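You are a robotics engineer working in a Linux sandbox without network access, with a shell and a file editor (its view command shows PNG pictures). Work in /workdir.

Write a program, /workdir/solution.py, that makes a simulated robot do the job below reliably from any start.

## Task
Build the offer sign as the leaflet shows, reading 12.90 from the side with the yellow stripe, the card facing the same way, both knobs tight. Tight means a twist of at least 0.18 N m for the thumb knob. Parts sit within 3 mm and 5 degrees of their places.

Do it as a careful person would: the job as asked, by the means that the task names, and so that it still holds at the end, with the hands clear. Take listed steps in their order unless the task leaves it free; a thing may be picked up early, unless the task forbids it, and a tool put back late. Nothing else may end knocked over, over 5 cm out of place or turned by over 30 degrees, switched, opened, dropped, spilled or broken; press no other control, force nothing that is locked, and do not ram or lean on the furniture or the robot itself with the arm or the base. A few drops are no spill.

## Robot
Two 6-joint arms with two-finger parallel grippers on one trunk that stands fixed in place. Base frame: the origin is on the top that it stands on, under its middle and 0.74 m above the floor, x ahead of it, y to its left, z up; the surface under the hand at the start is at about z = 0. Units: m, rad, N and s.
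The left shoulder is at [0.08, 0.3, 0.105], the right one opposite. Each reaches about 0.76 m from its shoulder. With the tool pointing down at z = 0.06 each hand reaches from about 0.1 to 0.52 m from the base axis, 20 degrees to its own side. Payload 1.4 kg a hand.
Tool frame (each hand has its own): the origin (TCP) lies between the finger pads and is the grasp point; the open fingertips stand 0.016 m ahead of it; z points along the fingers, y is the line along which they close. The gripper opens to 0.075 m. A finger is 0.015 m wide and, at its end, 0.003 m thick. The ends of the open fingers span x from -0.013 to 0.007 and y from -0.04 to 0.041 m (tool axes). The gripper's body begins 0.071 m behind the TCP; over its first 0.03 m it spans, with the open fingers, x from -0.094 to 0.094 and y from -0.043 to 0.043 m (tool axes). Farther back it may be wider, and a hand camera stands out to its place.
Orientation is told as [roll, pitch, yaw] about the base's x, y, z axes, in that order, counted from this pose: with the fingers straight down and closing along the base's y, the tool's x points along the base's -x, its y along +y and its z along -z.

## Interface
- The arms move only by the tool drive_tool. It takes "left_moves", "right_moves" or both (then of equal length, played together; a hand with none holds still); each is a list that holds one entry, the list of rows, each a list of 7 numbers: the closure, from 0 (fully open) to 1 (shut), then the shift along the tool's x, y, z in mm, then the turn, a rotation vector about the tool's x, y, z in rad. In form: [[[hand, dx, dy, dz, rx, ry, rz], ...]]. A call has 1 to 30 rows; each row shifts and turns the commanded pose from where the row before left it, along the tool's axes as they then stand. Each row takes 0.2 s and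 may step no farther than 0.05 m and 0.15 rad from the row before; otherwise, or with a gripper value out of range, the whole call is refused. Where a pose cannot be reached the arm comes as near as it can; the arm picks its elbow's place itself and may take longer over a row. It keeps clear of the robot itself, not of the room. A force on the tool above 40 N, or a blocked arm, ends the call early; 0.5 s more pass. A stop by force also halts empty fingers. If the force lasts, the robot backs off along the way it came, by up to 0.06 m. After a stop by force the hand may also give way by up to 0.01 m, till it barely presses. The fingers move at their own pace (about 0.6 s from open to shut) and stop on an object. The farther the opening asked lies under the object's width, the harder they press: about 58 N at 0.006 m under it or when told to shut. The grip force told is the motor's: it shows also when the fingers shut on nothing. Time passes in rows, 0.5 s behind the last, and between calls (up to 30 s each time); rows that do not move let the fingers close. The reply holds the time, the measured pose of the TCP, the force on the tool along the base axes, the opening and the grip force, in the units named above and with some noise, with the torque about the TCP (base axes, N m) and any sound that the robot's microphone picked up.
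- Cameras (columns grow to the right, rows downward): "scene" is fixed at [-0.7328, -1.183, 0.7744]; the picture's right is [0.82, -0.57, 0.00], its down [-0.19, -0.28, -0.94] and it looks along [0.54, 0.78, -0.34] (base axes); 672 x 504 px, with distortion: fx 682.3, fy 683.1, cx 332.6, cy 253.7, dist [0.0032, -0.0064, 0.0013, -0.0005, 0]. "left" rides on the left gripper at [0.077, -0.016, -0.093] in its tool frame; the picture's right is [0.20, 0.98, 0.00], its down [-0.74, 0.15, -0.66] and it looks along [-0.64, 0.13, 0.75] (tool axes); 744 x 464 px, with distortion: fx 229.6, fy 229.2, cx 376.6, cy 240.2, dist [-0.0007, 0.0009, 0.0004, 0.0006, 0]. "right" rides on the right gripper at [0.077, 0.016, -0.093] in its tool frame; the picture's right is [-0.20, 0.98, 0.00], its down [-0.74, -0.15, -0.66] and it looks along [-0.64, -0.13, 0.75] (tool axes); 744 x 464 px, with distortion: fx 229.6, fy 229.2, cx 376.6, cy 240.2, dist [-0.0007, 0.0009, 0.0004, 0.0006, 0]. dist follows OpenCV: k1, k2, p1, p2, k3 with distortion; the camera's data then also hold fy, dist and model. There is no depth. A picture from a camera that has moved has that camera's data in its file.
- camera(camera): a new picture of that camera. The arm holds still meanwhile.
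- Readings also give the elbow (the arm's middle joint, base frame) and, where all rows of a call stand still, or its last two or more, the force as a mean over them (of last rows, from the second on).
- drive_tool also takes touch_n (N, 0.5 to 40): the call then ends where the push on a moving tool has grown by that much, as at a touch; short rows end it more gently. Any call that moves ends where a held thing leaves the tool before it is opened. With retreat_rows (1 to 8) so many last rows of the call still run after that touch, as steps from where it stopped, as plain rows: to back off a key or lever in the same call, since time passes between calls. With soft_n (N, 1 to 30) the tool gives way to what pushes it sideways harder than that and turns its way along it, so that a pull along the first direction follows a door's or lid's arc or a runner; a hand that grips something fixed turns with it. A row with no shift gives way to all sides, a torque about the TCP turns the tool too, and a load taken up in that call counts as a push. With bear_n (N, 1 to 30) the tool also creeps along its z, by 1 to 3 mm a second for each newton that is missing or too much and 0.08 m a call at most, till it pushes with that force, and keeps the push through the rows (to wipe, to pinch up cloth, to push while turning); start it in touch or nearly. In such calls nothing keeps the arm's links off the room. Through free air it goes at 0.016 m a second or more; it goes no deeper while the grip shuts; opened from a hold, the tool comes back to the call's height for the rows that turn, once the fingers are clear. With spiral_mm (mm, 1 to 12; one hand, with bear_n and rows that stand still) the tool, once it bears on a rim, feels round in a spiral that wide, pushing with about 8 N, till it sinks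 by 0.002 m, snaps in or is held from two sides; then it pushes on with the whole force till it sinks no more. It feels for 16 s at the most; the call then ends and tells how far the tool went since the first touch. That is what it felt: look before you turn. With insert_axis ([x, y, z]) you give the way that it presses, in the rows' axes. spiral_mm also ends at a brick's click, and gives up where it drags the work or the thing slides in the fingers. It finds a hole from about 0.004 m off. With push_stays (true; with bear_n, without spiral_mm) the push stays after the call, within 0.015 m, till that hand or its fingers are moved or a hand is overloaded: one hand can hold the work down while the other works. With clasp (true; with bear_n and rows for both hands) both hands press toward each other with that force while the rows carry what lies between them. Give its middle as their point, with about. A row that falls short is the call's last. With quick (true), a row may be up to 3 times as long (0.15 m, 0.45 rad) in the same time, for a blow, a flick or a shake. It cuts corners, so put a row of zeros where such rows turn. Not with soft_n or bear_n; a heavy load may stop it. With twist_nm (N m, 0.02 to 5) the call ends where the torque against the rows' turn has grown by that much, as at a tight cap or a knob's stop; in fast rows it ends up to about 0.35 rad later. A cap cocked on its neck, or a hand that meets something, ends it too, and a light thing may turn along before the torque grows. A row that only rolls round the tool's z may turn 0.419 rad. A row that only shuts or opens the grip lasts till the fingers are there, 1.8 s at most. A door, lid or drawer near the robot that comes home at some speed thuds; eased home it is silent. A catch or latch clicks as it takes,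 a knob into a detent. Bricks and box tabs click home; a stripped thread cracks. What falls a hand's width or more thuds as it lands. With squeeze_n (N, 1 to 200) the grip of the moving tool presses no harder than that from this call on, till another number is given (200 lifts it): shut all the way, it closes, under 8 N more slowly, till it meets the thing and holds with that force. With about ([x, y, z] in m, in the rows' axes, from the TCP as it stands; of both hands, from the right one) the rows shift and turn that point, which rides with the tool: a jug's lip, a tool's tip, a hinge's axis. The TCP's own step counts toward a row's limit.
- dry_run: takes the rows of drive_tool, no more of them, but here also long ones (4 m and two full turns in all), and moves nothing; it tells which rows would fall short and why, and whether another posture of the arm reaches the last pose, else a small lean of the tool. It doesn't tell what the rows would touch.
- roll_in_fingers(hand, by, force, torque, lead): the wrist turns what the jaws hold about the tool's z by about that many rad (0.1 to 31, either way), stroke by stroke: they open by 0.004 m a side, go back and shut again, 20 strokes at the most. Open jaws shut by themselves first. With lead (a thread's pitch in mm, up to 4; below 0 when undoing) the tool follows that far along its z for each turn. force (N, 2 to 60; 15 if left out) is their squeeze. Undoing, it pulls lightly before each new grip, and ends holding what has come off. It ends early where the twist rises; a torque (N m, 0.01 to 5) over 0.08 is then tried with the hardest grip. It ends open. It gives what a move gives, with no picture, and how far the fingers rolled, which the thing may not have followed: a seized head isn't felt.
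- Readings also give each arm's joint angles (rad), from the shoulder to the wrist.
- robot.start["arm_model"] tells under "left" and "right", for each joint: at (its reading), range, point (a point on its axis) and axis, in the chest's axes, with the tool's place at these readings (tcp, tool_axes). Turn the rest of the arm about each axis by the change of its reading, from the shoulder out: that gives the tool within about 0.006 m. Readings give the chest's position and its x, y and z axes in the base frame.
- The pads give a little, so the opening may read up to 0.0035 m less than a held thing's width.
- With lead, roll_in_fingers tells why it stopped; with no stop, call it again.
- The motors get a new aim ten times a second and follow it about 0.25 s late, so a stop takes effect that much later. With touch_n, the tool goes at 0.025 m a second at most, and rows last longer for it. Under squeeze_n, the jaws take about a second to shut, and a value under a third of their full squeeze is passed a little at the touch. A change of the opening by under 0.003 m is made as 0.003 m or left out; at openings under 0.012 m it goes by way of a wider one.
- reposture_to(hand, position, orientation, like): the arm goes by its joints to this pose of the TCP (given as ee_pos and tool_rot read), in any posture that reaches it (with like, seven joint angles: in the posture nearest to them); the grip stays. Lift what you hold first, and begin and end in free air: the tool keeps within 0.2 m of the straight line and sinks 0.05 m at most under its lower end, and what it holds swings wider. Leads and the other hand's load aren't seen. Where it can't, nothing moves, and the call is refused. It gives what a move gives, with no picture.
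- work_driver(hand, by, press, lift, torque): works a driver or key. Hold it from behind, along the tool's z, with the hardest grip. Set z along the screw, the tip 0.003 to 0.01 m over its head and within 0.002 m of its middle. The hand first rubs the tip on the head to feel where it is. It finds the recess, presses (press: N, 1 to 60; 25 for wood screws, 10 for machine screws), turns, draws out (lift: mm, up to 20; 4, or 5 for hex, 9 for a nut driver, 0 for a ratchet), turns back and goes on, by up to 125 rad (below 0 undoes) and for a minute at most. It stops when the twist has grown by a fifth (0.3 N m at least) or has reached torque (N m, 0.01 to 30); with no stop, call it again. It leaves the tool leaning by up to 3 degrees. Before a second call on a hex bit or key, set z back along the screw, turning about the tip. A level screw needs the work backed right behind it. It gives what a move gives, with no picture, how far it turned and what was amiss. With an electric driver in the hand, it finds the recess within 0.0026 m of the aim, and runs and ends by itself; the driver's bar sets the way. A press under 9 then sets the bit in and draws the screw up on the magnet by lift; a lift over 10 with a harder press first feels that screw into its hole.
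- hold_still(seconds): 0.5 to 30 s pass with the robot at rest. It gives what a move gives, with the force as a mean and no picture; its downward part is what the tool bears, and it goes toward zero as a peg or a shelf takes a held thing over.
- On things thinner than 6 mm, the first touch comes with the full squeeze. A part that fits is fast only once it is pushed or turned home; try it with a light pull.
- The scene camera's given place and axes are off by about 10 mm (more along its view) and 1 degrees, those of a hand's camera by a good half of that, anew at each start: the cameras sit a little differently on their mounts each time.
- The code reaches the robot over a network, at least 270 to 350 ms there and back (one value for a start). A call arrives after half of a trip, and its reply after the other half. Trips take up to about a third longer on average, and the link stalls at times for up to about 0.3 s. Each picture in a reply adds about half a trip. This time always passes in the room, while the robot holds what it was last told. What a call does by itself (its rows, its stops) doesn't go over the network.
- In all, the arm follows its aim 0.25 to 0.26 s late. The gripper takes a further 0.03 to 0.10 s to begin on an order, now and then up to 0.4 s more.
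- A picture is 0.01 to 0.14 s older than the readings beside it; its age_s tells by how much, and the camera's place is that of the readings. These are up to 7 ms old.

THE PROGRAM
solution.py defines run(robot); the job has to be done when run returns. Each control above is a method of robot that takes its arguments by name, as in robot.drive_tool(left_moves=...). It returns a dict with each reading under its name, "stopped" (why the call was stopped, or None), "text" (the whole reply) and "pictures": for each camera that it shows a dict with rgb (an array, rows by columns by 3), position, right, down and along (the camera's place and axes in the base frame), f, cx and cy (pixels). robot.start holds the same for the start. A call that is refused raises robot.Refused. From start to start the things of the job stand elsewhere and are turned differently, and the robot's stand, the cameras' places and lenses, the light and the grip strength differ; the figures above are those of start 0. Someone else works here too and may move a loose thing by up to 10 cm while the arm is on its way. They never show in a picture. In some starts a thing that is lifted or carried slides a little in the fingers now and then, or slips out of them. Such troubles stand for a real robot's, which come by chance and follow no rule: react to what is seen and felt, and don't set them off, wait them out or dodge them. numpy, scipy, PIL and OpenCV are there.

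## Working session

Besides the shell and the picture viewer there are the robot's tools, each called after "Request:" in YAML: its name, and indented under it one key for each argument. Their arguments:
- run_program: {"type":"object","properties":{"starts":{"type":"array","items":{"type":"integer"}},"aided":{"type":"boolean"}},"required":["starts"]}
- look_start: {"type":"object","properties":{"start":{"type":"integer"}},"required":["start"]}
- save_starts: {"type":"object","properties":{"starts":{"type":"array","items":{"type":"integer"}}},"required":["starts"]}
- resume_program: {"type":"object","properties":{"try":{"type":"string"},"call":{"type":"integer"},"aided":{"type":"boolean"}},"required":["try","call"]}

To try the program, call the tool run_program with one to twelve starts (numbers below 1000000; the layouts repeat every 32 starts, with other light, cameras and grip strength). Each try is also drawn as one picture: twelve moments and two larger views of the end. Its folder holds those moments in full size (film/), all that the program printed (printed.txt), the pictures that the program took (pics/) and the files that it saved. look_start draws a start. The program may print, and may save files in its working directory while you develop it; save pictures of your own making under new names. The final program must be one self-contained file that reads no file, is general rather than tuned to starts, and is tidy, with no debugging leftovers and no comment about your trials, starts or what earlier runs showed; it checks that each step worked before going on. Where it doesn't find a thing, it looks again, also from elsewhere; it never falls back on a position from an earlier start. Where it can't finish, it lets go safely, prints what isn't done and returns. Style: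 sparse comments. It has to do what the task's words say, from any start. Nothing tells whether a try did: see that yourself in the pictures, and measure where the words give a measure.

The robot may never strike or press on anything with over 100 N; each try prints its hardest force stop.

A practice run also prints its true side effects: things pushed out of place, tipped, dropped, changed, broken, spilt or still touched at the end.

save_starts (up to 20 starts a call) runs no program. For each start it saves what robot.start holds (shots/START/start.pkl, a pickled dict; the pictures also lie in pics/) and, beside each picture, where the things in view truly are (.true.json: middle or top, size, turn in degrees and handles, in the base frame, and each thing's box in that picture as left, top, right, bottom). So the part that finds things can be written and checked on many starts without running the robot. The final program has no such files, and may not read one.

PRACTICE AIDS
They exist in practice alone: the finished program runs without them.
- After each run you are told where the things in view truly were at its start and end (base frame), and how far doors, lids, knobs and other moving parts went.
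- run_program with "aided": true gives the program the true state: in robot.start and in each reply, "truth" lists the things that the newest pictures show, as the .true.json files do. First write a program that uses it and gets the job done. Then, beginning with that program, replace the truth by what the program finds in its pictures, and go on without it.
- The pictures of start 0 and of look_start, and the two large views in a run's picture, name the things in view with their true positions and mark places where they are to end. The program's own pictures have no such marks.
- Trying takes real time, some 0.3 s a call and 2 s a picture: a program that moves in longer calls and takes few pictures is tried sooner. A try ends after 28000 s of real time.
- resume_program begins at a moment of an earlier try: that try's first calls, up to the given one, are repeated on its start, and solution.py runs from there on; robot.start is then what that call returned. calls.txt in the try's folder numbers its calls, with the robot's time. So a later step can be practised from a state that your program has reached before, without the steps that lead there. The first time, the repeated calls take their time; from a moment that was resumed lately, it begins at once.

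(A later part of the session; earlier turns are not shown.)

Request:
run_program:
  starts: [128,129,132,135,138,139,140,142,143,145,149,158]
  aided: true

```text
start 128: the program ran to its end; ended at 2769 s after 1154 calls; force stops 0; side effects: none; picture: runs/034_start128/film.png
truly, at the start (base frame, m): tile rail middle [0.095, 0.544, 0.007], turned 16.0 degrees; card rail middle [0.18, 0.656, 0.01], turned -18.0 degrees; top rail middle [0.5, 0.671, 0.006], turned 72.0 degrees; sign post middle [0.352, 0.439, 0.091], turned -97.0 degrees; sign post middle [0.345, 0.38, 0.091], turned -97.0 degrees; offer card middle [0.392, 0.404, 0.043], turned -97.0 degrees; figure one tile middle [0.356, 0.094, 0.025], turned -168.0 degrees; figure two tile middle [0.43, -0.028, 0.025], turned 53.0 degrees; decimal point tile middle [0.352, 0.26, 0.025], turned 64.0 degrees; figure nine tile middle [0.163, 0.193, 0.025], turned 140.0 degrees; figure zero tile middle [0.3, 0.112, 0.025], turned -31.0 degrees; thumb knob middle [0.46, 0.388, 0.01], turned 172.0 degrees; violet price fence middle [0.38, -0.315, 0.026], turned -90.0 degrees; aloe price fence middle [0.42, -0.315, 0.026], turned -90.0 degrees; peach price fence middle [0.46, -0.315, 0.026], turned -90.0 degrees; slotted plate holder middle [0.42, -0.36, 0.008], turned -90.0 degrees
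truly, at the end (base frame, m): tile rail middle [0.25, 0.35, 0.047], turned -90.0 degrees; card rail middle [0.25, 0.35, 0.104], turned 90.0 degrees; top rail middle [0.25, 0.35, 0.168], turned -90.0 degrees; sign post middle [0.25, 0.45, 0.099], turned -92.0 degrees; sign post middle [0.25, 0.25, 0.099], turned -93.0 degrees; offer card middle [0.25, 0.35, 0.136], turned -90.0 degrees; figure one tile middle [0.25, 0.413, 0.073], turned -90.0 degrees; figure two tile middle [0.25, 0.38, 0.073], turned -90.0 degrees; decimal point tile middle [0.25, 0.354, 0.073], turned -90.0 degrees; figure nine tile middle [0.25, 0.327, 0.073], turned -90.0 degrees; figure zero tile middle [0.25, 0.289, 0.073], turned -91.0 degrees; thumb knob middle [0.25, 0.25, 0.184], turned 112.0 degrees; thumb knob middle [0.25, 0.45, 0.184], turned -163.0 degrees; lane divider middle [0.27, -0.393, 0.026], turned -91.0 degrees; back stop middle [0.38, -0.425, 0.048], turned -90.0 degrees; lane divider middle [0.27, -0.346, 0.026], turned -89.0 degrees
BAD []
DONE
cpu 151 calls 1154 rss 491

start 129: the program ran to its end; ended at 2667 s after 1202 calls; force stops 0; side effects: none; picture: runs/034_start129/film.png
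truly, at the start (base frame, m): tile rail middle [0.493, 0.174, 0.007], turned 86.0 degrees; card rail middle [0.317, 0.245, 0.01], turned -54.0 degrees; top rail middle [0.435, 0.208, 0.006], turned -86.0 degrees; sign post middle [0.425, -0.038, 0.091], turned -87.0 degrees; sign post middle [0.429, -0.098, 0.091], turned -87.0 degrees; offer card middle [0.471, -0.066, 0.043], turned -87.0 degrees; figure one tile middle [0.267, -0.393, 0.025], turned -148.0 degrees; figure two tile middle [0.353, -0.216, 0.025], turned -6.0 degrees; decimal point tile middle [0.239, -0.23, 0.025], turned -120.0 degrees; figure nine tile middle [0.425, -0.326, 0.025], turned -134.0 degrees; figure zero tile middle [0.395, -0.381, 0.025], turned 13.0 degrees; thumb knob middle [0.154, 0.312, 0.01], turned -22.0 degrees; thumb knob middle [0.083, 0.077, 0.01], turned 121.0 degrees; figure three tile middle [0.315, -0.4, 0.025], turned -86.0 degrees; figure six tile middle [0.235, -0.33, 0.025], turned -92.0 degrees; offer sign leaflet middle [0.618, -0.289, 0.133], turned -88.0 degrees
truly, at the end (base frame, m): tile rail middle [0.25, -0.05, 0.047], turned 90.0 degrees; card rail middle [0.25, -0.05, 0.104], turned -90.0 degrees; top rail middle [0.25, -0.05, 0.168], turned -90.0 degrees; sign post middle [0.25, 0.05, 0.099], turned -92.0 degrees; sign post middle [0.25, -0.15, 0.099], turned -92.0 degrees; offer card middle [0.25, -0.05, 0.136], turned -90.0 degrees; figure one tile middle [0.251, 0.014, 0.073], turned -90.0 degrees; figure two tile middle [0.25, -0.019, 0.073], turned -91.0 degrees; figure nine tile middle [0.249, -0.072, 0.073], turned -90.0 degrees; figure zero tile middle [0.249, -0.109, 0.073], turned -90.0 degrees; thumb knob middle [0.25, -0.15, 0.184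], turned 154.0 degrees; figure three tile middle [0.315, -0.4, 0.025], turned -86.0 degrees; figure six tile middle [0.235, -0.33, 0.025], turned -92.0 degrees; lane divider middle [0.27, -0.699, 0.026], turned -92.0 degrees; lane divider middle [0.27, -0.746, 0.026], turned -89.0 degrees; violet price fence middle [0.38, -0.715, 0.026], turned -90.0 degrees
BAD []
DONE
cpu 155 calls 1202 rss 515

start 132: the program ran to its end; ended at 914 s after 356 calls; force stops 0; side effects: none; picture: runs/034_start132/film.png
truly, at the start (base frame, m): tile rail middle [0.054, 0.719, 0.007], turned -82.0 degrees; card rail middle [0.325, 0.818, 0.01], turned -107.0 degrees; top rail middle [0.591, 0.759, 0.006], turned -45.0 degrees; sign post middle [0.34, 0.497, 0.091], turned -92.0 degrees; sign post middle [0.338, 0.437, 0.091], turned -92.0 degrees; offer card middle [0.383, 0.466, 0.043], turned -92.0 degrees; figure one tile middle [0.247, 0.094, 0.025], turned -163.0 degrees; decimal point tile middle [0.103, 0.122, 0.025], turned 114.0 degrees; figure nine tile middle [0.162, 0.097, 0.025], turned 116.0 degrees; figure zero tile middle [0.405, 0.304, 0.025], turned -135.0 degrees; thumb knob middle [0.343, 0.661, 0.01], turned 90.0 degrees; back stop middle [0.38, -0.325, 0.048], turned -90.0 degrees; back stop middle [0.42, -0.325, 0.048], turned -90.0 degrees; back stop middle [0.46, -0.325, 0.048], turned -90.0 degrees; slotted plate holder middle [0.42, -0.26, 0.008], turned -90.0 degrees; violet price fence middle [0.38, -0.215, 0.026], turned -90.0 degrees
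truly, at the end (base frame, m): tile rail middle [0.25, 0.45, 0.047], turned -90.0 degrees; card rail middle [0.325, 0.818, 0.01], turned -107.0 degrees; top rail middle [0.527, 0.683, 0.006], turned -12.0 degrees; sign post middle [0.25, 0.55, 0.099], turned 0.0 degrees; sign post middle [0.25, 0.35, 0.099], turned -90.0 degrees; offer card middle [0.383, 0.466, 0.043], turned -92.0 degrees; figure one tile middle [0.247, 0.094, 0.025], turned -163.0 degrees; decimal point tile middle [0.25, 0.452, 0.073], turned -90.0 degrees; figure nine tile middle [0.162, 0.097, 0.025], turned 116.0 degrees; figure zero tile middle [0.405, 0.304, 0.025], turned -135.0 degrees; thumb knob middle [0.343, 0.661, 0.01], turned 90.0 degrees; sign base middle [0.25, 0.45, 0.018], turned -90.0 degrees; post holder middle [0.359, 0.466, 0.012], turned -92.0 degrees; lane divider middle [0.27, -0.293, 0.026], turned -91.0 degrees; back stop middle [0.38, -0.325, 0.048], turned -90.0 degrees; back stop middle [0.42, -0.325, 0.048], turned -90.0 degrees
BAD []
FAILED in the price OutOfReach('the tile 2 is out of reach')
cpu 106 calls 356 rss 496

start 135: the program ran to its end; ended at 2569 s after 1069 calls; force stops 0; side effects: none; picture: runs/034_start135/film.png
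truly, at the start (base frame, m): tile rail middle [0.102, 0.722, 0.007], turned 80.0 degrees; card rail middle [0.283, 0.787, 0.01], turned 52.0 degrees; top rail middle [0.506, 0.64, 0.006], turned 124.0 degrees; sign post middle [0.355, 0.431, 0.091], turned -89.0 degrees; sign post middle [0.356, 0.371, 0.091], turned -89.0 degrees; offer card middle [0.399, 0.402, 0.043], turned -89.0 degrees; figure one tile middle [0.416, 0.129, 0.025], turned 126.0 degrees; figure two tile middle [0.404, 0.227, 0.025], turned 44.0 degrees; decimal point tile middle [0.48, 0.279, 0.025], turned 118.0 degrees; figure nine tile middle [0.321, 0.242, 0.025], turned 45.0 degrees; figure zero tile middle [0.132, 0.491, 0.025], turned 92.0 degrees; thumb knob middle [0.328, 0.654, 0.01], turned 166.0 degrees; thumb knob middle [0.279, 0.646, 0.01], turned -11.0 degrees; back stop middle [0.38, -0.325, 0.048], turned -90.0 degrees; back stop middle [0.42, -0.325, 0.048], turned -90.0 degrees; back stop middle [0.46, -0.325, 0.048], turned -90.0 degrees
truly, at the end (base frame, m): tile rail middle [0.25, 0.45, 0.047], turned 90.0 degrees; card rail middle [0.25, 0.45, 0.104], turned 90.0 degrees; top rail middle [0.25, 0.451, 0.168], turned 90.0 degrees; sign post middle [0.25, 0.55, 0.099], turned -2.0 degrees; sign post middle [0.25, 0.35, 0.099], turned -92.0 degrees; offer card middle [0.25, 0.45, 0.136], turned -90.0 degrees; figure one tile middle [0.251, 0.513, 0.073], turned -90.0 degrees; figure two tile middle [0.25, 0.48, 0.073], turned -90.0 degrees; decimal point tile middle [0.25, 0.454, 0.073], turned -90.0 degrees; figure nine tile middle [0.25, 0.427, 0.073], turned -90.0 degrees; figure zero tile middle [0.25, 0.39, 0.073], turned -91.0 degrees; thumb knob middle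 [0.25, 0.55, 0.184], turned 157.0 degrees; thumb knob middle [0.25, 0.35, 0.184], turned -42.0 degrees; sign base middle [0.25, 0.45, 0.018], turned -90.0 degrees; post holder middle [0.375, 0.402, 0.012], turned -88.0 degrees; lane divider middle [0.27, -0.293, 0.026], turned -91.0 degrees
BAD []
DONE
cpu 153 calls 1069 rss 503

start 138: the program ran to its end; ended at 2512 s after 1089 calls; force stops 0; side effects: none; picture: runs/034_start138/film.png
truly, at the start (base frame, m): tile rail middle [0.536, 0.098, 0.007], turned 72.0 degrees; card rail middle [0.42, 0.257, 0.01], turned 84.0 degrees; top rail middle [0.221, 0.139, 0.006], turned -25.0 degrees; sign post middle [0.345, -0.052, 0.091], turned -86.0 degrees; sign post middle [0.349, -0.112, 0.091], turned -86.0 degrees; offer card middle [0.391, -0.079, 0.043], turned -86.0 degrees; figure one tile middle [0.277, -0.35, 0.025], turned 127.0 degrees; figure two tile middle [0.362, -0.332, 0.025], turned -91.0 degrees; decimal point tile middle [0.432, -0.364, 0.025], turned -5.0 degrees; figure nine tile middle [0.359, -0.437, 0.025], turned -145.0 degrees; figure zero tile middle [0.149, -0.51, 0.025], turned -53.0 degrees; thumb knob middle [0.549, -0.146, 0.01], turned -78.0 degrees; thumb knob middle [0.351, 0.234, 0.01], turned 161.0 degrees; figure six tile middle [0.235, -0.43, 0.025], turned -92.0 degrees; sign base middle [0.25, -0.15, 0.018], turned -90.0 degrees; post holder middle [0.367, -0.081, 0.012], turned -86.0 degrees
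truly, at the end (base frame, m): tile rail middle [0.25, -0.15, 0.047], turned 90.0 degrees; card rail middle [0.25, -0.15, 0.104], turned 90.0 degrees; top rail middle [0.251, -0.149, 0.168], turned -90.0 degrees; sign post middle [0.25, -0.05, 0.099], turned -3.0 degrees; sign post middle [0.25, -0.25, 0.099], turned -93.0 degrees; offer card middle [0.25, -0.15, 0.136], turned -90.0 degrees; figure one tile middle [0.25, -0.086, 0.073], turned -90.0 degrees; figure two tile middle [0.25, -0.119, 0.073], turned -90.0 degrees; decimal point tile middle [0.25, -0.145, 0.073], turned -90.0 degrees; figure nine tile middle [0.25, -0.171, 0.073], turned -90.0 degrees; figure zero tile middle [0.25, -0.21, 0.073], turned -91.0 degrees; thumb knob middle [0.25, -0.25, 0.184], turned -62.0 degrees; thumb knob middle [0.25, -0.05, 0.184], turned 141.0 degrees; figure six tile middle [0.235, -0.43, 0.025], turned -92.0 degrees; figure three tile middle [0.315, -0.5, 0.025], turned -86.0 degrees
BAD []
DONE
cpu 142 calls 1089 rss 509

start 139: the program ran to its end; ended at 2424 s after 1053 calls; force stops 0; side effects: none; picture: runs/034_start139/film.png
truly, at the start (base frame, m): tile rail middle [0.225, 0.71, 0.007], turned -98.0 degrees; card rail middle [0.03, 0.551, 0.01], turned -49.0 degrees; top rail middle [0.504, 0.599, 0.006], turned 96.0 degrees; sign post middle [0.368, 0.393, 0.091], turned -89.0 degrees; sign post middle [0.369, 0.333, 0.091], turned -89.0 degrees; offer card middle [0.412, 0.364, 0.043], turned -89.0 degrees; figure one tile middle [0.394, 0.061, 0.025], turned 94.0 degrees; figure two tile middle [0.283, 0.162, 0.025], turned -173.0 degrees; decimal point tile middle [0.349, 0.142, 0.025], turned 63.0 degrees; figure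 nine tile middle [0.173, -0.043, 0.025], turned -138.0 degrees; figure zero tile middle [0.314, 0.088, 0.025], turned 103.0 degrees; thumb knob middle [0.303, 0.587, 0.01], turned -155.0 degrees; thumb knob middle [0.44, 0.741, 0.01], turned -99.0 degrees; violet price fence middle [0.38, -0.315, 0.026], turned -90.0 degrees; aloe price fence middle [0.42, -0.315, 0.026], turned -90.0 degrees; peach price fence middle [0.46, -0.315, 0.026], turned -90.0 degrees
truly, at the end (base frame, m): tile rail middle [0.25, 0.35, 0.047], turned -90.0 degrees; card rail middle [0.25, 0.35, 0.104], turned -90.0 degrees; top rail middle [0.25, 0.35, 0.168], turned -90.0 degrees; sign post middle [0.25, 0.45, 0.099], turned -92.0 degrees; sign post middle [0.25, 0.25, 0.099], turned -93.0 degrees; offer card middle [0.25, 0.35, 0.136], turned -90.0 degrees; figure one tile middle [0.25, 0.413, 0.073], turned -90.0 degrees; figure two tile middle [0.25, 0.379, 0.073], turned -90.0 degrees; decimal point tile middle [0.25, 0.353, 0.073], turned -90.0 degrees; figure nine tile middle [0.25, 0.326, 0.073], turned -90.0 degrees; figure zero tile middle [0.25, 0.289, 0.073], turned -90.0 degrees; thumb knob middle [0.25, 0.25, 0.184], turned 147.0 degrees; thumb knob middle [0.25, 0.45, 0.184], turned -142.0 degrees; lane divider middle [0.27, -0.393, 0.026], turned -91.0 degrees; back stop middle [0.38, -0.425, 0.048], turned -90.0 degrees; lane divider middle [0.27, -0.346, 0.026], turned -89.0 degrees
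BAD []
DONE
cpu 135 calls 1053 rss 498

start 140: the program ran to its end; ended at 2448 s after 1113 calls; force stops 0; side effects: none; picture: runs/034_start140/film.png
truly, at the start (base frame, m): tile rail middle [0.312, 0.319, 0.007], turned -92.0 degrees; card rail middle [0.385, 0.253, 0.01], turned -84.0 degrees; top rail middle [0.484, 0.209, 0.006], turned 70.0 degrees; sign post middle [0.368, -0.047, 0.091], turned -81.0 degrees; sign post middle [0.378, -0.106, 0.091], turned -81.0 degrees; offer card middle [0.416, -0.069, 0.043], turned -81.0 degrees; figure one tile middle [0.199, -0.381, 0.025], turned -120.0 degrees; figure two tile middle [0.301, -0.325, 0.025], turned 130.0 degrees; decimal point tile middle [0.272, -0.409, 0.025], turned -103.0 degrees; figure nine tile middle [0.147, -0.198, 0.025], turned -103.0 degrees; figure zero tile middle [0.161, -0.075, 0.025], turned -60.0 degrees; thumb knob middle [0.131, 0.038, 0.01], turned -127.0 degrees; figure three tile middle [0.315, -0.4, 0.025], turned -86.0 degrees; figure six tile middle [0.235, -0.33, 0.025], turned -92.0 degrees; offer sign leaflet middle [0.631, -0.296, 0.133], turned -90.0 degrees; post holder middle [0.393, -0.073, 0.012], turned -81.0 degrees
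truly, at the end (base frame, m): tile rail middle [0.25, -0.05, 0.047], turned 90.0 degrees; card rail middle [0.25, -0.05, 0.104], turned -90.0 degrees; top rail middle [0.25, -0.05, 0.168], turned -90.0 degrees; sign post middle [0.25, 0.05, 0.099], turned -92.0 degrees; sign post middle [0.25, -0.15, 0.099], turned -92.0 degrees; offer card middle [0.25, -0.05, 0.136], turned -90.0 degrees; figure nine tile middle [0.249, -0.072, 0.073], turned -90.0 degrees; figure zero tile middle [0.249, -0.109, 0.073], turned -90.0 degrees; thumb knob middle [0.249, -0.15, 0.184], turned 169.0 degrees; thumb knob middle [0.249, 0.05, 0.184], turned -125.0 degrees; figure three tile middle [0.315, -0.4, 0.025], turned -86.0 degrees; figure six tile middle [0.235, -0.33, 0.025], turned -92.0 degrees; lane divider middle [0.27, -0.699, 0.026], turned -92.0 degrees; lane divider middle [0.27, -0.746, 0.026], turned -89.0 degrees; violet price fence middle [0.38, -0.715, 0.026], turned -90.0 degrees
BAD []
DONE
cpu 151 calls 1113 rss 459

start 142: the program ran to its end; ended at 2645 s after 1155 calls; force stops 0; side effects: none; picture: runs/034_start142/film.png
truly, at the start (base frame, m): tile rail middle [0.289, 0.394, 0.007], turned -82.0 degrees; card rail middle [0.388, 0.358, 0.01], turned -86.0 degrees; top rail middle [0.486, 0.209, 0.006], turned -79.0 degrees; sign post middle [0.336, 0.073, 0.091], turned -90.0 degrees; sign post middle [0.337, 0.013, 0.091], turned -90.0 degrees; offer card middle [0.38, 0.044, 0.043], turned -90.0 degrees; figure one tile middle [0.426, -0.306, 0.025], turned 6.0 degrees; figure two tile middle [0.408, -0.15, 0.025], turned -24.0 degrees; decimal point tile middle [0.275, -0.201, 0.025], turned 10.0 degrees; figure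 nine tile middle [0.429, -0.052, 0.025], turned 55.0 degrees; figure zero tile middle [0.256, -0.344, 0.025], turned -92.0 degrees; thumb knob middle [0.187, 0.351, 0.01], turned 96.0 degrees; thumb knob middle [0.074, 0.113, 0.01], turned 42.0 degrees; figure three tile middle [0.315, -0.3, 0.025], turned -86.0 degrees; figure six tile middle [0.235, -0.23, 0.025], turned -92.0 degrees; offer sign leaflet middle [0.58, -0.203, 0.133], turned -95.0 degrees
truly, at the end (base frame, m): tile rail middle [0.25, 0.05, 0.047], turned 90.0 degrees; card rail middle [0.25, 0.05, 0.104], turned 90.0 degrees; top rail middle [0.25, 0.05, 0.168], turned -90.0 degrees; sign post middle [0.25, 0.15, 0.099], turned -92.0 degrees; sign post middle [0.25, -0.05, 0.099], turned -93.0 degrees; offer card middle [0.25, 0.05, 0.136], turned -90.0 degrees; figure one tile middle [0.25, 0.111, 0.073], turned -90.0 degrees; figure two tile middle [0.25, 0.078, 0.073], turned -90.0 degrees; decimal point tile middle [0.25, 0.052, 0.073], turned -90.0 degrees; figure nine tile middle [0.25, 0.025, 0.073], turned -90.0 degrees; figure zero tile middle [0.25, -0.011, 0.073], turned -90.0 degrees; thumb knob middle [0.25, 0.15, 0.184], turned -71.0 degrees; thumb knob middle [0.25, -0.05, 0.184], turned 84.0 degrees; lane divider middle [0.27, -0.599, 0.026], turned -92.0 degrees; lane divider middle [0.27, -0.646, 0.026], turned -89.0 degrees; lane divider middle [0.27, -0.693, 0.026], turned -91.0 degrees
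BAD []
DONE
cpu 151 calls 1155 rss 527

start 143: the program ran to its end; ended at 2587 s after 1205 calls; force stops 0; side effects: none; picture: runs/034_start143/film.png
truly, at the start (base frame, m): tile rail middle [0.094, 0.492, 0.007], turned -13.0 degrees; card rail middle [0.281, 0.364, 0.01], turned -4.0 degrees; top rail middle [0.513, 0.29, 0.006], turned -86.0 degrees; sign post middle [0.392, 0.196, 0.091], turned -92.0 degrees; sign post middle [0.39, 0.136, 0.091], turned -92.0 degrees; offer card middle [0.435, 0.164, 0.043], turned -92.0 degrees; figure one tile middle [0.309, -0.076, 0.025], turned 98.0 degrees; figure two tile middle [0.407, 0.03, 0.025], turned -26.0 degrees; decimal point tile middle [0.065, -0.077, 0.025], turned -9.0 degrees; figure nine tile middle [0.204, -0.196, 0.025], turned -80.0 degrees; figure zero tile middle [0.359, -0.06, 0.025], turned -87.0 degrees; thumb knob middle [0.391, 0.568, 0.01], turned -5.0 degrees; thumb knob middle [0.286, 0.421, 0.01], turned -66.0 degrees; figure three tile middle [0.315, -0.2, 0.025], turned -86.0 degrees; post holder middle [0.411, 0.165, 0.012], turned -92.0 degrees; sign base middle [0.25, 0.15, 0.018], turned -90.0 degrees
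truly, at the end (base frame, m): tile rail middle [0.25, 0.15, 0.047], turned 90.0 degrees; card rail middle [0.25, 0.15, 0.104], turned -90.0 degrees; top rail middle [0.25, 0.15, 0.168], turned -90.0 degrees; sign post middle [0.25, 0.25, 0.099], turned -92.0 degrees; sign post middle [0.25, 0.05, 0.099], turned 178.0 degrees; offer card middle [0.25, 0.15, 0.136], turned -90.0 degrees; figure one tile middle [0.25, 0.214, 0.073], turned -89.0 degrees; figure two tile middle [0.25, 0.18, 0.073], turned -90.0 degrees; decimal point tile middle [0.25, 0.154, 0.073], turned -89.0 degrees; figure nine tile middle [0.25, 0.127, 0.073], turned -89.0 degrees; figure zero tile middle [0.25, 0.089, 0.073], turned -89.0 degrees; thumb knob middle [0.25, 0.25, 0.184], turned -61.0 degrees; thumb knob middle [0.25, 0.05, 0.184], turned 169.0 degrees; lane divider middle [0.27, -0.499, 0.026], turned -92.0 degrees; lane divider middle [0.27, -0.546, 0.026], turned -89.0 degrees; lane divider middle [0.27, -0.593, 0.026], turned -91.0 degrees
BAD []
DONE
cpu 145 calls 1205 rss 531

start 145: the program ran to its end; ended at 2427 s after 1047 calls; force stops 0; side effects: none; picture: runs/034_start145/film.png
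truly, at the start (base frame, m): tile rail middle [0.317, 0.201, 0.007], turned -94.0 degrees; card rail middle [0.15, 0.16, 0.01], turned 84.0 degrees; top rail middle [0.493, 0.136, 0.006], turned 100.0 degrees; sign post middle [0.382, -0.115, 0.091], turned -77.0 degrees; sign post middle [0.395, -0.174, 0.091], turned -77.0 degrees; offer card middle [0.431, -0.135, 0.043], turned -77.0 degrees; figure one tile middle [0.035, -0.512, 0.025], turned 4.0 degrees; figure two tile middle [0.181, -0.381, 0.025], turned -23.0 degrees; decimal point tile middle [0.5, -0.329, 0.025], turned -5.0 degrees; figure nine tile middle [0.103, -0.116, 0.025], turned 137.0 degrees; figure zero tile middle [0.365, -0.41, 0.025], turned 75.0 degrees; thumb knob middle [0.39, 0.244, 0.01], turned 20.0 degrees; thumb knob middle [0.524, -0.06, 0.01], turned 94.0 degrees; post holder middle [0.408, -0.14, 0.012], turned -77.0 degrees; offer sign leaflet middle [0.632, -0.327, 0.133], turned -90.0 degrees; figure six tile middle [0.235, -0.43, 0.025], turned -92.0 degrees
truly, at the end (base frame, m): tile rail middle [0.25, -0.15, 0.047], turned -90.0 degrees; card rail middle [0.25, -0.15, 0.104], turned 90.0 degrees; top rail middle [0.251, -0.149, 0.168], turned 90.0 degrees; sign post middle [0.25, -0.05, 0.099], turned -3.0 degrees; sign post middle [0.25, -0.25, 0.099], turned -92.0 degrees; offer card middle [0.25, -0.15, 0.136], turned -90.0 degrees; figure one tile middle [0.25, -0.086, 0.073], turned -90.0 degrees; figure two tile middle [0.25, -0.119, 0.073], turned -90.0 degrees; decimal point tile middle [0.25, -0.146, 0.073], turned -90.0 degrees; figure nine tile middle [0.25, -0.172, 0.073], turned -90.0 degrees; figure zero tile middle [0.25, -0.209, 0.073], turned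 -90.0 degrees; thumb knob middle [0.25, -0.05, 0.184], turned -43.0 degrees; thumb knob middle [0.25, -0.25, 0.184], turned 60.0 degrees; figure six tile middle [0.235, -0.43, 0.025], turned -92.0 degrees; figure three tile middle [0.315, -0.5, 0.025], turned -86.0 degrees
BAD []
DONE
cpu 146 calls 1047 rss 493

start 149: the program ran to its end; ended at 2466 s after 1048 calls; force stops 0; side effects: none; picture: runs/034_start149/film.png
truly, at the start (base frame, m): tile rail middle [0.189, 0.517, 0.007], turned 19.0 degrees; card rail middle [0.254, 0.374, 0.01], turned 17.0 degrees; top rail middle [0.561, 0.431, 0.006], turned 32.0 degrees; sign post middle [0.375, 0.148, 0.091], turned -63.0 degrees; sign post middle [0.402, 0.094, 0.091], turned -63.0 degrees; offer card middle [0.428, 0.141, 0.043], turned -63.0 degrees; figure one tile middle [0.34, -0.013, 0.025], turned 54.0 degrees; figure two tile middle [0.152, 0.021, 0.025], turned 98.0 degrees; decimal point tile middle [0.249, -0.061, 0.025], turned 91.0 degrees; figure nine tile middle [0.251, -0.211, 0.025], turned 162.0 degrees; figure zero tile middle [0.41, -0.059, 0.025], turned -112.0 degrees; thumb knob middle [0.151, 0.224, 0.01], turned 5.0 degrees; thumb knob middle [0.147, 0.155, 0.01], turned 4.0 degrees; figure three tile middle [0.315, -0.2, 0.025], turned -86.0 degrees; post holder middle [0.407, 0.13, 0.012], turned -63.0 degrees; sign base middle [0.25, 0.15, 0.018], turned -90.0 degrees
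truly, at the end (base frame, m): tile rail middle [0.25, 0.15, 0.047], turned -90.0 degrees; card rail middle [0.25, 0.15, 0.104], turned -90.0 degrees; top rail middle [0.25, 0.151, 0.168], turned -90.0 degrees; sign post middle [0.25, 0.25, 0.099], turned -2.0 degrees; sign post middle [0.25, 0.05, 0.099], turned -93.0 degrees; offer card middle [0.25, 0.15, 0.136], turned -90.0 degrees; figure one tile middle [0.25, 0.213, 0.073], turned -90.0 degrees; figure two tile middle [0.25, 0.18, 0.073], turned -90.0 degrees; decimal point tile middle [0.25, 0.154, 0.073], turned -90.0 degrees; figure nine tile middle [0.25, 0.127, 0.073], turned -90.0 degrees; figure zero tile middle [0.25, 0.09, 0.073], turned -90.0 degrees; thumb knob middle [0.25, 0.25, 0.184], turned 133.0 degrees; thumb knob middle [0.25, 0.05, 0.184], turned -44.0 degrees; lane divider middle [0.27, -0.499, 0.026], turned -92.0 degrees; lane divider middle [0.27, -0.546, 0.026], turned -89.0 degrees; lane divider middle [0.27, -0.593, 0.026], turned -91.0 degrees
BAD []
DONE
cpu 144 calls 1048 rss 473

start 158: the program ran to its end; ended at 918 s after 388 calls; force stops 0; side effects: none; picture: runs/034_start158/film.png
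truly, at the start (base frame, m): tile rail middle [0.098, 0.071, 0.007], turned -34.0 degrees; card rail middle [0.242, 0.111, 0.01], turned -60.0 degrees; top rail middle [0.287, 0.223, 0.006], turned 139.0 degrees; sign post middle [0.404, -0.053, 0.091], turned -46.0 degrees; sign post middle [0.446, -0.096, 0.091], turned -46.0 degrees; offer card middle [0.456, -0.044, 0.043], turned -46.0 degrees; figure one tile middle [0.35, -0.351, 0.025], turned 175.0 degrees; figure two tile middle [0.494, -0.003, 0.025], turned 99.0 degrees; decimal point tile middle [0.611, -0.266, 0.025], turned -125.0 degrees; figure nine tile middle [0.71, -0.404, 0.025], turned -63.0 degrees; figure zero tile middle [0.529, -0.23, 0.025], turned -13.0 degrees; thumb knob middle [0.243, -0.01, 0.01], turned 125.0 degrees; thumb knob middle [0.083, -0.149, 0.01], turned -48.0 degrees; sign base middle [0.354, -0.212, 0.018], turned -45.0 degrees; figure six tile middle [0.541, -0.421, 0.025], turned -47.0 degrees; post holder middle [0.439, -0.061, 0.012], turned -46.0 degrees
truly, at the end (base frame, m): tile rail middle [0.354, -0.212, 0.047], turned -45.0 degrees; card rail middle [0.242, 0.111, 0.01], turned -60.0 degrees; top rail middle [0.287, 0.223, 0.006], turned 139.0 degrees; sign post middle [0.283, -0.141, 0.099], turned -45.0 degrees; sign post middle [0.424, -0.283, 0.099], turned -44.0 degrees; offer card middle [0.454, -0.045, 0.043], turned -44.0 degrees; figure one tile middle [0.35, -0.351, 0.025], turned 175.0 degrees; figure two tile middle [0.333, -0.192, 0.073], turned -45.0 degrees; decimal point tile middle [0.351, -0.21, 0.073], turned -45.0 degrees; figure nine tile middle [0.71, -0.404, 0.025], turned -63.0 degrees; figure zero tile middle [0.529, -0.23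, 0.025], turned -13.0 degrees; thumb knob middle [0.083, -0.149, 0.01], turned -48.0 degrees
BAD [('decimal point tile', [4.0, 0.0, -0.0]), ('figure nine tile', [5.0, -0.0, -0.0])]
FAILED in the price OutOfReach('the tile 9 is out of reach')
cpu 108 calls 388 rss 551
```

```bash
cd /workdir; export OMP_NUM_THREADS=1; for s in 128 129 132 135 138 139 140 142 143 145 149 158; do echo == $s; grep "trouble\|found" runs/034_start$s/log.txt | grep -v ODD | cut -c1-170; done; for s in 132 158; do grep -v ODD runs/034_start$s/log.txt | grep -B3 -A1 Traceback | cut -c1-200; done; cat src/q_rake.py; cat dev/plans.py; grep -h residual runs/034*/log.txt | awk 'NR%2==0' | tr -d '[]' | awk '{r=sqrt($3*$3+$4*$4+$5*$5); if (r>0.002) print}'
```

```text
== 128
 538 trouble: the card rail is not where it was None card rail bel [-306.8, -70.3, 9.8] tilt [7.8, -0.4] yaw -108.0
 555 found None card rail bel [-320.7, -14.0, 10.0] tilt [1.1, -0.0] yaw 71.7 err [-0.7, -0.0, 0.0] -0.3 t0
== 129
 306 trouble: the tile rail is not where it was None tile rail bel [0.0, -0.0, 47.0] tilt [0.0, 0.0] yaw -0.0 err [0.0, -0.0, 0.0] -0.0 t0
 306 trouble: the tile rail is not where it was None tile rail bel [0.0, -0.0, 47.0] tilt [0.0, 0.0] yaw -0.0 err [0.0, -0.0, 0.0] -0.0 t0
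 325 found None tile rail bel [0.5, -0.4, 47.1] tilt [-0.4, -4.8] yaw 0.2 err [0.5, -0.4, 0.1] 0.2 t0
== 132
 141 found None top rail bel [-297.9, 330.6, 6.1] tilt [0.7, 0.5] yaw -127.6 err [-1.9, 0.6, 0.1] 0.4 t0
 169 found None top rail bel [-233.7, 279.0, 6.0] tilt [-0.4, -0.6] yaw -102.5 err [-0.7, 2.0, -0.0] -0.5 t0
 288 trouble: the tile rail is not where it was None tile rail bel [0.0, -0.0, 47.0] tilt [0.0, 0.0] yaw -0.0 err [0.0, -0.0, 0.0] -0.0 t0
 288 trouble: the tile rail is not where it was None tile rail bel [0.0, -0.0, 47.0] tilt [0.0, 0.0] yaw -0.0 err [0.0, -0.0, 0.0] -0.0 t0
 314 found None tile rail bel [1.0, -0.6, 47.0] tilt [2.1, -10.1] yaw 0.2 err [1.0, -0.6, 0.0] 0.2 t0
== 135
 146 found None top rail bel [-131.4, 202.0, 6.0] tilt [0.0, 0.0] yaw -173.9 err [-1.4, 1.0, 0.0] 0.1 t0
== 138
== 139
 484 trouble: the card rail is not where it was None card rail bel [-200.8, -221.2, 10.0] tilt [2.7, -0.7] yaw 40.7
 501 found None card rail bel [-154.1, -162.8, 10.0] tilt [-0.1, 0.3] yaw 40.6 err [0.9, 0.2, -0.0] 0.6 t0
== 140
== 142
== 143
 690 trouble: the top rail is not where it was None top rail bel [-140.7, 263.2, 5.6] tilt [-1.4, 0.9] yaw -176.0 err [-0.7, 0.2, -0.4] 0.0 t0
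 708 found None top rail bel [-141.2, 263.5, 6.0] tilt [-0.3, -0.0] yaw 4.1 err [-1.2, 0.5, -0.0] 0.1 t0
== 145
== 149
== 158
 346 down 0.000 0.0006 tile . bel [-2.7, -1.7, 73.7] tilt [5.8, -20.5] yaw 0.1 err [-0.7, -0.7, 0.7] 0.1 t3 hand [4.5, -0.9, 16.5]
 350 both [0.9062 0.8205] tile . bel [-1.9, -0.2, 73.4] tilt [6.8, -11.4] yaw 0.4 err [0.1, -0.2, 0.4] 0.4 t0
 350 plan None tile 2 bel [105.7, -117.3, 25.3] tilt [1.1, 3.5] yaw 166.8
Traceback (most recent call last):
  File "solution.py", line 3108, in drive_steps
 379 down 0.000 0.0009 tile 2 bel [-29.0, -0.1, 74.0] tilt [4.0, -6.8] yaw -0.0 err [0.0, 0.6, -0.0] -0.0 t1 hand [-3.4, -0.6, 29.2]
Traceback (most recent call last):
  File "solution.py", line 3108, in drive_steps
# ---------------------------------------------------------------- drawing far things nearer

Stroke = namedtuple("Stroke", "cost arm poses press pushed")
# How far past the thing's middle and under its top the fingertips go, their push, the stroke's length and a cost.
RAKINGS = [(past, 0.007, 0, past + length, 10 * past - 15 * length) for past, length in grid([0.024, 0.034, 0.048], [0.04, 0.1])]
RAKINGS.append((0.007, -0.002, 4, 0.035, 3))


class Raker(Turner):
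    """Draws a thing that lies too far away to be grasped over the table, with the shut fingers behind it or on it."""

    def rake_strokes(self, arm, thing, low):
        fixed = self.obstacles(low)
        swing, pitch, roll = grid(np.arange(-0.6, 0.61, 0.15), np.arange(0.3, 1, 0.08), [-1.6, 0, 1.6]).T
        offsets = [0, -0.2, 0.2, -0.35, 0.35] if thing in self.rails else [0]
        for offset, veer, raking in itertools.product(offsets, [0, -0.3, 0.3, -0.6, 0.6], RAKINGS):
            past, depth, press, length, cost = raking
            spot = apply(thing.T, offset * thing.shape.size * EX) * [1, 1, 2]
            bearing = np.arctan2(*(spot - arm.home)[1::-1])
            pull = -length * rot(2, bearing + veer)[:, 0]
            swept = apply(shifted(thing.T, np.outer(np.linspace(0.2, 0.9, 8), pull)), thing.shape.rim)
            turns = rot(2, bearing + swing) @ rot(1, -pitch) @ rot(2, roll) @ DOWN
            stages = np.array([0.03 * EZ, 0 * EZ, pull / 2, pull, pull + 0.03 * EZ])[:, None]
            poses = frame(spot - past * unit(pull) - depth * EZ + stages - turns @ TIP, turns)
            q = arm.solve(poses)
            room = 1.0 * (within_limits(q).all(0) & (gaps_to_boxes(swept, 0, fixed).min() > 0.015))
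            for stage, boxes in zip(q, [self.obstacles([thing] if press else [])] * 2 + [fixed] * 3):
                left = room > 0.008
                room[left] = np.minimum(room[left], self.clearance(arm, stage[left], 0, boxes, working=True, alone=True))
            pushed = [each for each in low if each is not thing and gaps_to_boxes(swept, 0, each.boxes()).min() < 0.01]
            costs = (cost + pitch + abs(swing) / 2 + ramp(room, 0.025, 0.008) + ramp(q[1, :, 2] - ELBOW_BEND, 0.7, 0.2)
                     + 3 * norm(spot - arm.home) - 2 * abs(offset) + abs(veer) + 2 * len(pushed))
            for k in np.flatnonzero(room > 0.008):
                yield Stroke(costs[k], arm, poses[:, k], press, pushed)

    def best_stroke(self, thing):
        low = [each for each in self.loose_things() if each in (thing, *self.rails, *self.knobs)]
        strokes = [stroke for arm in self.arms if thing.T[2, 3] < 0.016 for stroke in self.rake_strokes(arm, thing, low)]
        return min(strokes, key=lambda stroke: stroke.cost, default=None)

    def rake(self, thing, stroke):
        """Gives the things that have been moved."""
        arm, drive = stroke.arm, self.drive
        pull, poses = pos(stroke.poses[3]) - pos(stroke.poses[1]), inv(thing.T) @ stroke.poses
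        note("rake " + arm.name, [stroke.cost, stroke.press, norm(pull), len(stroke.pushed)], thing)
        self.park(self.other(arm))
        self.go(arm, self.stand_off(arm, thing.T @ poses[0], 0.06))
        self.check_table(arm, thing)
        drive.grip(arm, 0, LIGHT_GRIP)
        poses = thing.T @ poses
        self.go(arm, arm.solve(poses[0]))
        drive.line(arm, poses[1], push=0)
        note("landed", r1(apply(inv(thing.T) @ arm.tool(), TIP)), thing)
        for T in poses[[1, 3]]:
            drive.line(arm, T, 0.003, drive.lead(arm, arm.solve(T), -stroke.press * EZ, TIP))
            note("dragged", r1(apply(inv(thing.T) @ arm.tool(), TIP)), thing)
        drive.line(arm, shifted(arm.tool(), 0.03 * EZ), push=0)
        for each in (thing, *stroke.pushed):
            self.put(each, shifted(each.T, 0.7 * pull))
        return [thing, *stroke.pushed]
from lay import *
def desc(p):
    if p is None: return 'NONE'
    t=p.seat.poses()[-1]@p.grasp;z=t[:3,2];tilt=np.degrees(np.arccos(-z[2]))*np.sign(t[2,0]+1e-9)
    tip=apply(p.grasp,TIP)*1000
    if isinstance(p.seat,Meeting):
        T=p.seat.place();o=j.other(p.arm)
        return 'AIR %s%.1f w%d/%d tips %s %s angle %d room %.0f at %s'%(p.arm.name[0],p.cost,p.width*1000,p.seat.width*1000,np.round(tip),np.round(apply(p.seat.grasp,TIP)*1000),np.degrees(np.arccos(p.grasp[:3,2]@p.seat.grasp[:3,2])),1000*room_between((p.arm,o),T@np.array([p.grasp,p.seat.grasp]),np.array([p.width,p.seat.width])+OPENING),np.round(pos(T),2))
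    return '%s%.1f w%d t%d (%d,%d)'%(p.arm.name[0],p.cost,p.width*1000,tilt,tip[0],tip[2])+(' d%d'%(1000*p.seat.path[-1][2]) if p.seat.path[-1][2] else '')+(' SIDE' if p.seat.path[0][1] else '')
def fake_rake(j,thing):
    st=j.best_stroke(thing)
    if not st: return 'NONE'
    c,a,ps,pr,pu=st;d=pos(ps[3])-pos(ps[1])
    txt=('TOP' if pr else 'HOOK')+str(r1(apply(inv(thing.T)@ps[1],TIP)))
    for e in (thing,*pu): e.T=shifted(e.T,.8*d)
    return txt+'RAKE %s c%.1f p%d len%d push%d'%(a.name[0],c,np.degrees(np.arccos(-ps[0,2,2])),1000*norm(d),len(pu))
for s,th in layouts().items():
    if len(sys.argv)>1 and s not in sys.argv[1:]: continue
    j=job_for(th,Builder)
    for a in j.arms: a.cal[OFFSET,3]=float(os.environ.get('O4',0));a.cal[OFFSET,5]=float(os.environ.get('O6',0))*a.side
    out=[];t0=time.time();b=j.base
    for t in (*j.rails,*j.knobs):
        for _ in range(4):
            if t.T is None or j.in_reach_later(t): break
            p=j.plan(t,knob_seats(b,.1) if t in j.knobs else rail_seats(b,t.shape,[0]),by_table=True)
            if p: t.T=p.seat.poses()[-1]
            r=desc(p) if p else fake_rake(j,t);print('  early',t.name,r)
            if r=='NONE': break
    steps=[(j.posts[0],post_seats(b,-.1)),(j.posts[1],post_seats(b,.1)),(j.rails[0],rail_seats(b,TILE_RAIL,[0,.01,.02,.035,.06]))]
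    steps+=[(j.tile[m],tile_seats(j.rails[0],m)) for m in '.2910']
    steps+=[(j.rails[1],rail_seats(b,CARD_RAIL,[0,.015])),(j.card,card_seats(j.rails[1])),(j.rails[2],rail_seats(b,TOP_RAIL,[0]))]
    steps+=[(k,knob_seats(b,x)) for k,x in zip(j.knobs,(-.1,.1))]
    for thing,S in steps:
        o=[]
        for _ in range(4):
            p=j.plan(thing,S);o.append(desc(p))
            if p is None:
                o[-1]=fake_rake(j,thing)
                if o[-1]=='NONE': break
                continue
            if p.seat.final: break
            thing.T=p.seat.poses()[-1]
        out.append(' > '.join(o));thing.T=S[0].bearer.T@S[0].local;j.built.add(thing)
    print(s,'%.0fs'%(time.time()-t0),' | '.join(n+':'+o for n,o in zip('P P TR . 2 9 1 0 CR C TOP K K'.split(),out)),flush=True)
 291 residual 0.0008 0.0012 0.0024
 434 residual -0.0022  0.0003 -0.0003
 568 residual  0.002  -0.0016  0.0016
 194 residual -0.0008 -0.0012 -0.0016
 588 residual -0.0004  0.0021  0.0004
 140 residual  0.0017 -0.0003  0.0023
 284 residual -0.0017  0.0011 -0.0012
 592 residual 0.0003 0.0025 0.001 
 213 residual -0.0023  0.0005 -0.0008
 554 residual -0.0006 -0.0019 -0.002 
 592 residual  0.0002  0.0005 -0.0021
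 847 residual -0.0017  0.0013 -0.0003
 152 residual -0.0017  0.0024 -0.0026
 916 residual 0.0021 0.0012 0.0005
 349 residual  0.0004 -0.0014  0.0015
 267 residual -0.0014  0.0001 -0.0019
 639 residual  0.0011 -0.0008  0.0023
 719 residual -0.0013  0.0002 -0.0021
 230 residual  0.0006 -0.0013  0.0014
 278 residual 0.0018 0.0013 0.0062
 132 residual  0.0009 -0.0017  0.0016
 473 residual 0.0012 0.0015 0.0008
 580 residual -0.0021 -0.0011 -0.0006
 218 residual 0.0009 0.001  0.002 
 289 residual 0.0018 0.0003 0.0015
 332 residual 0.0028 0.0013 0.0032
```

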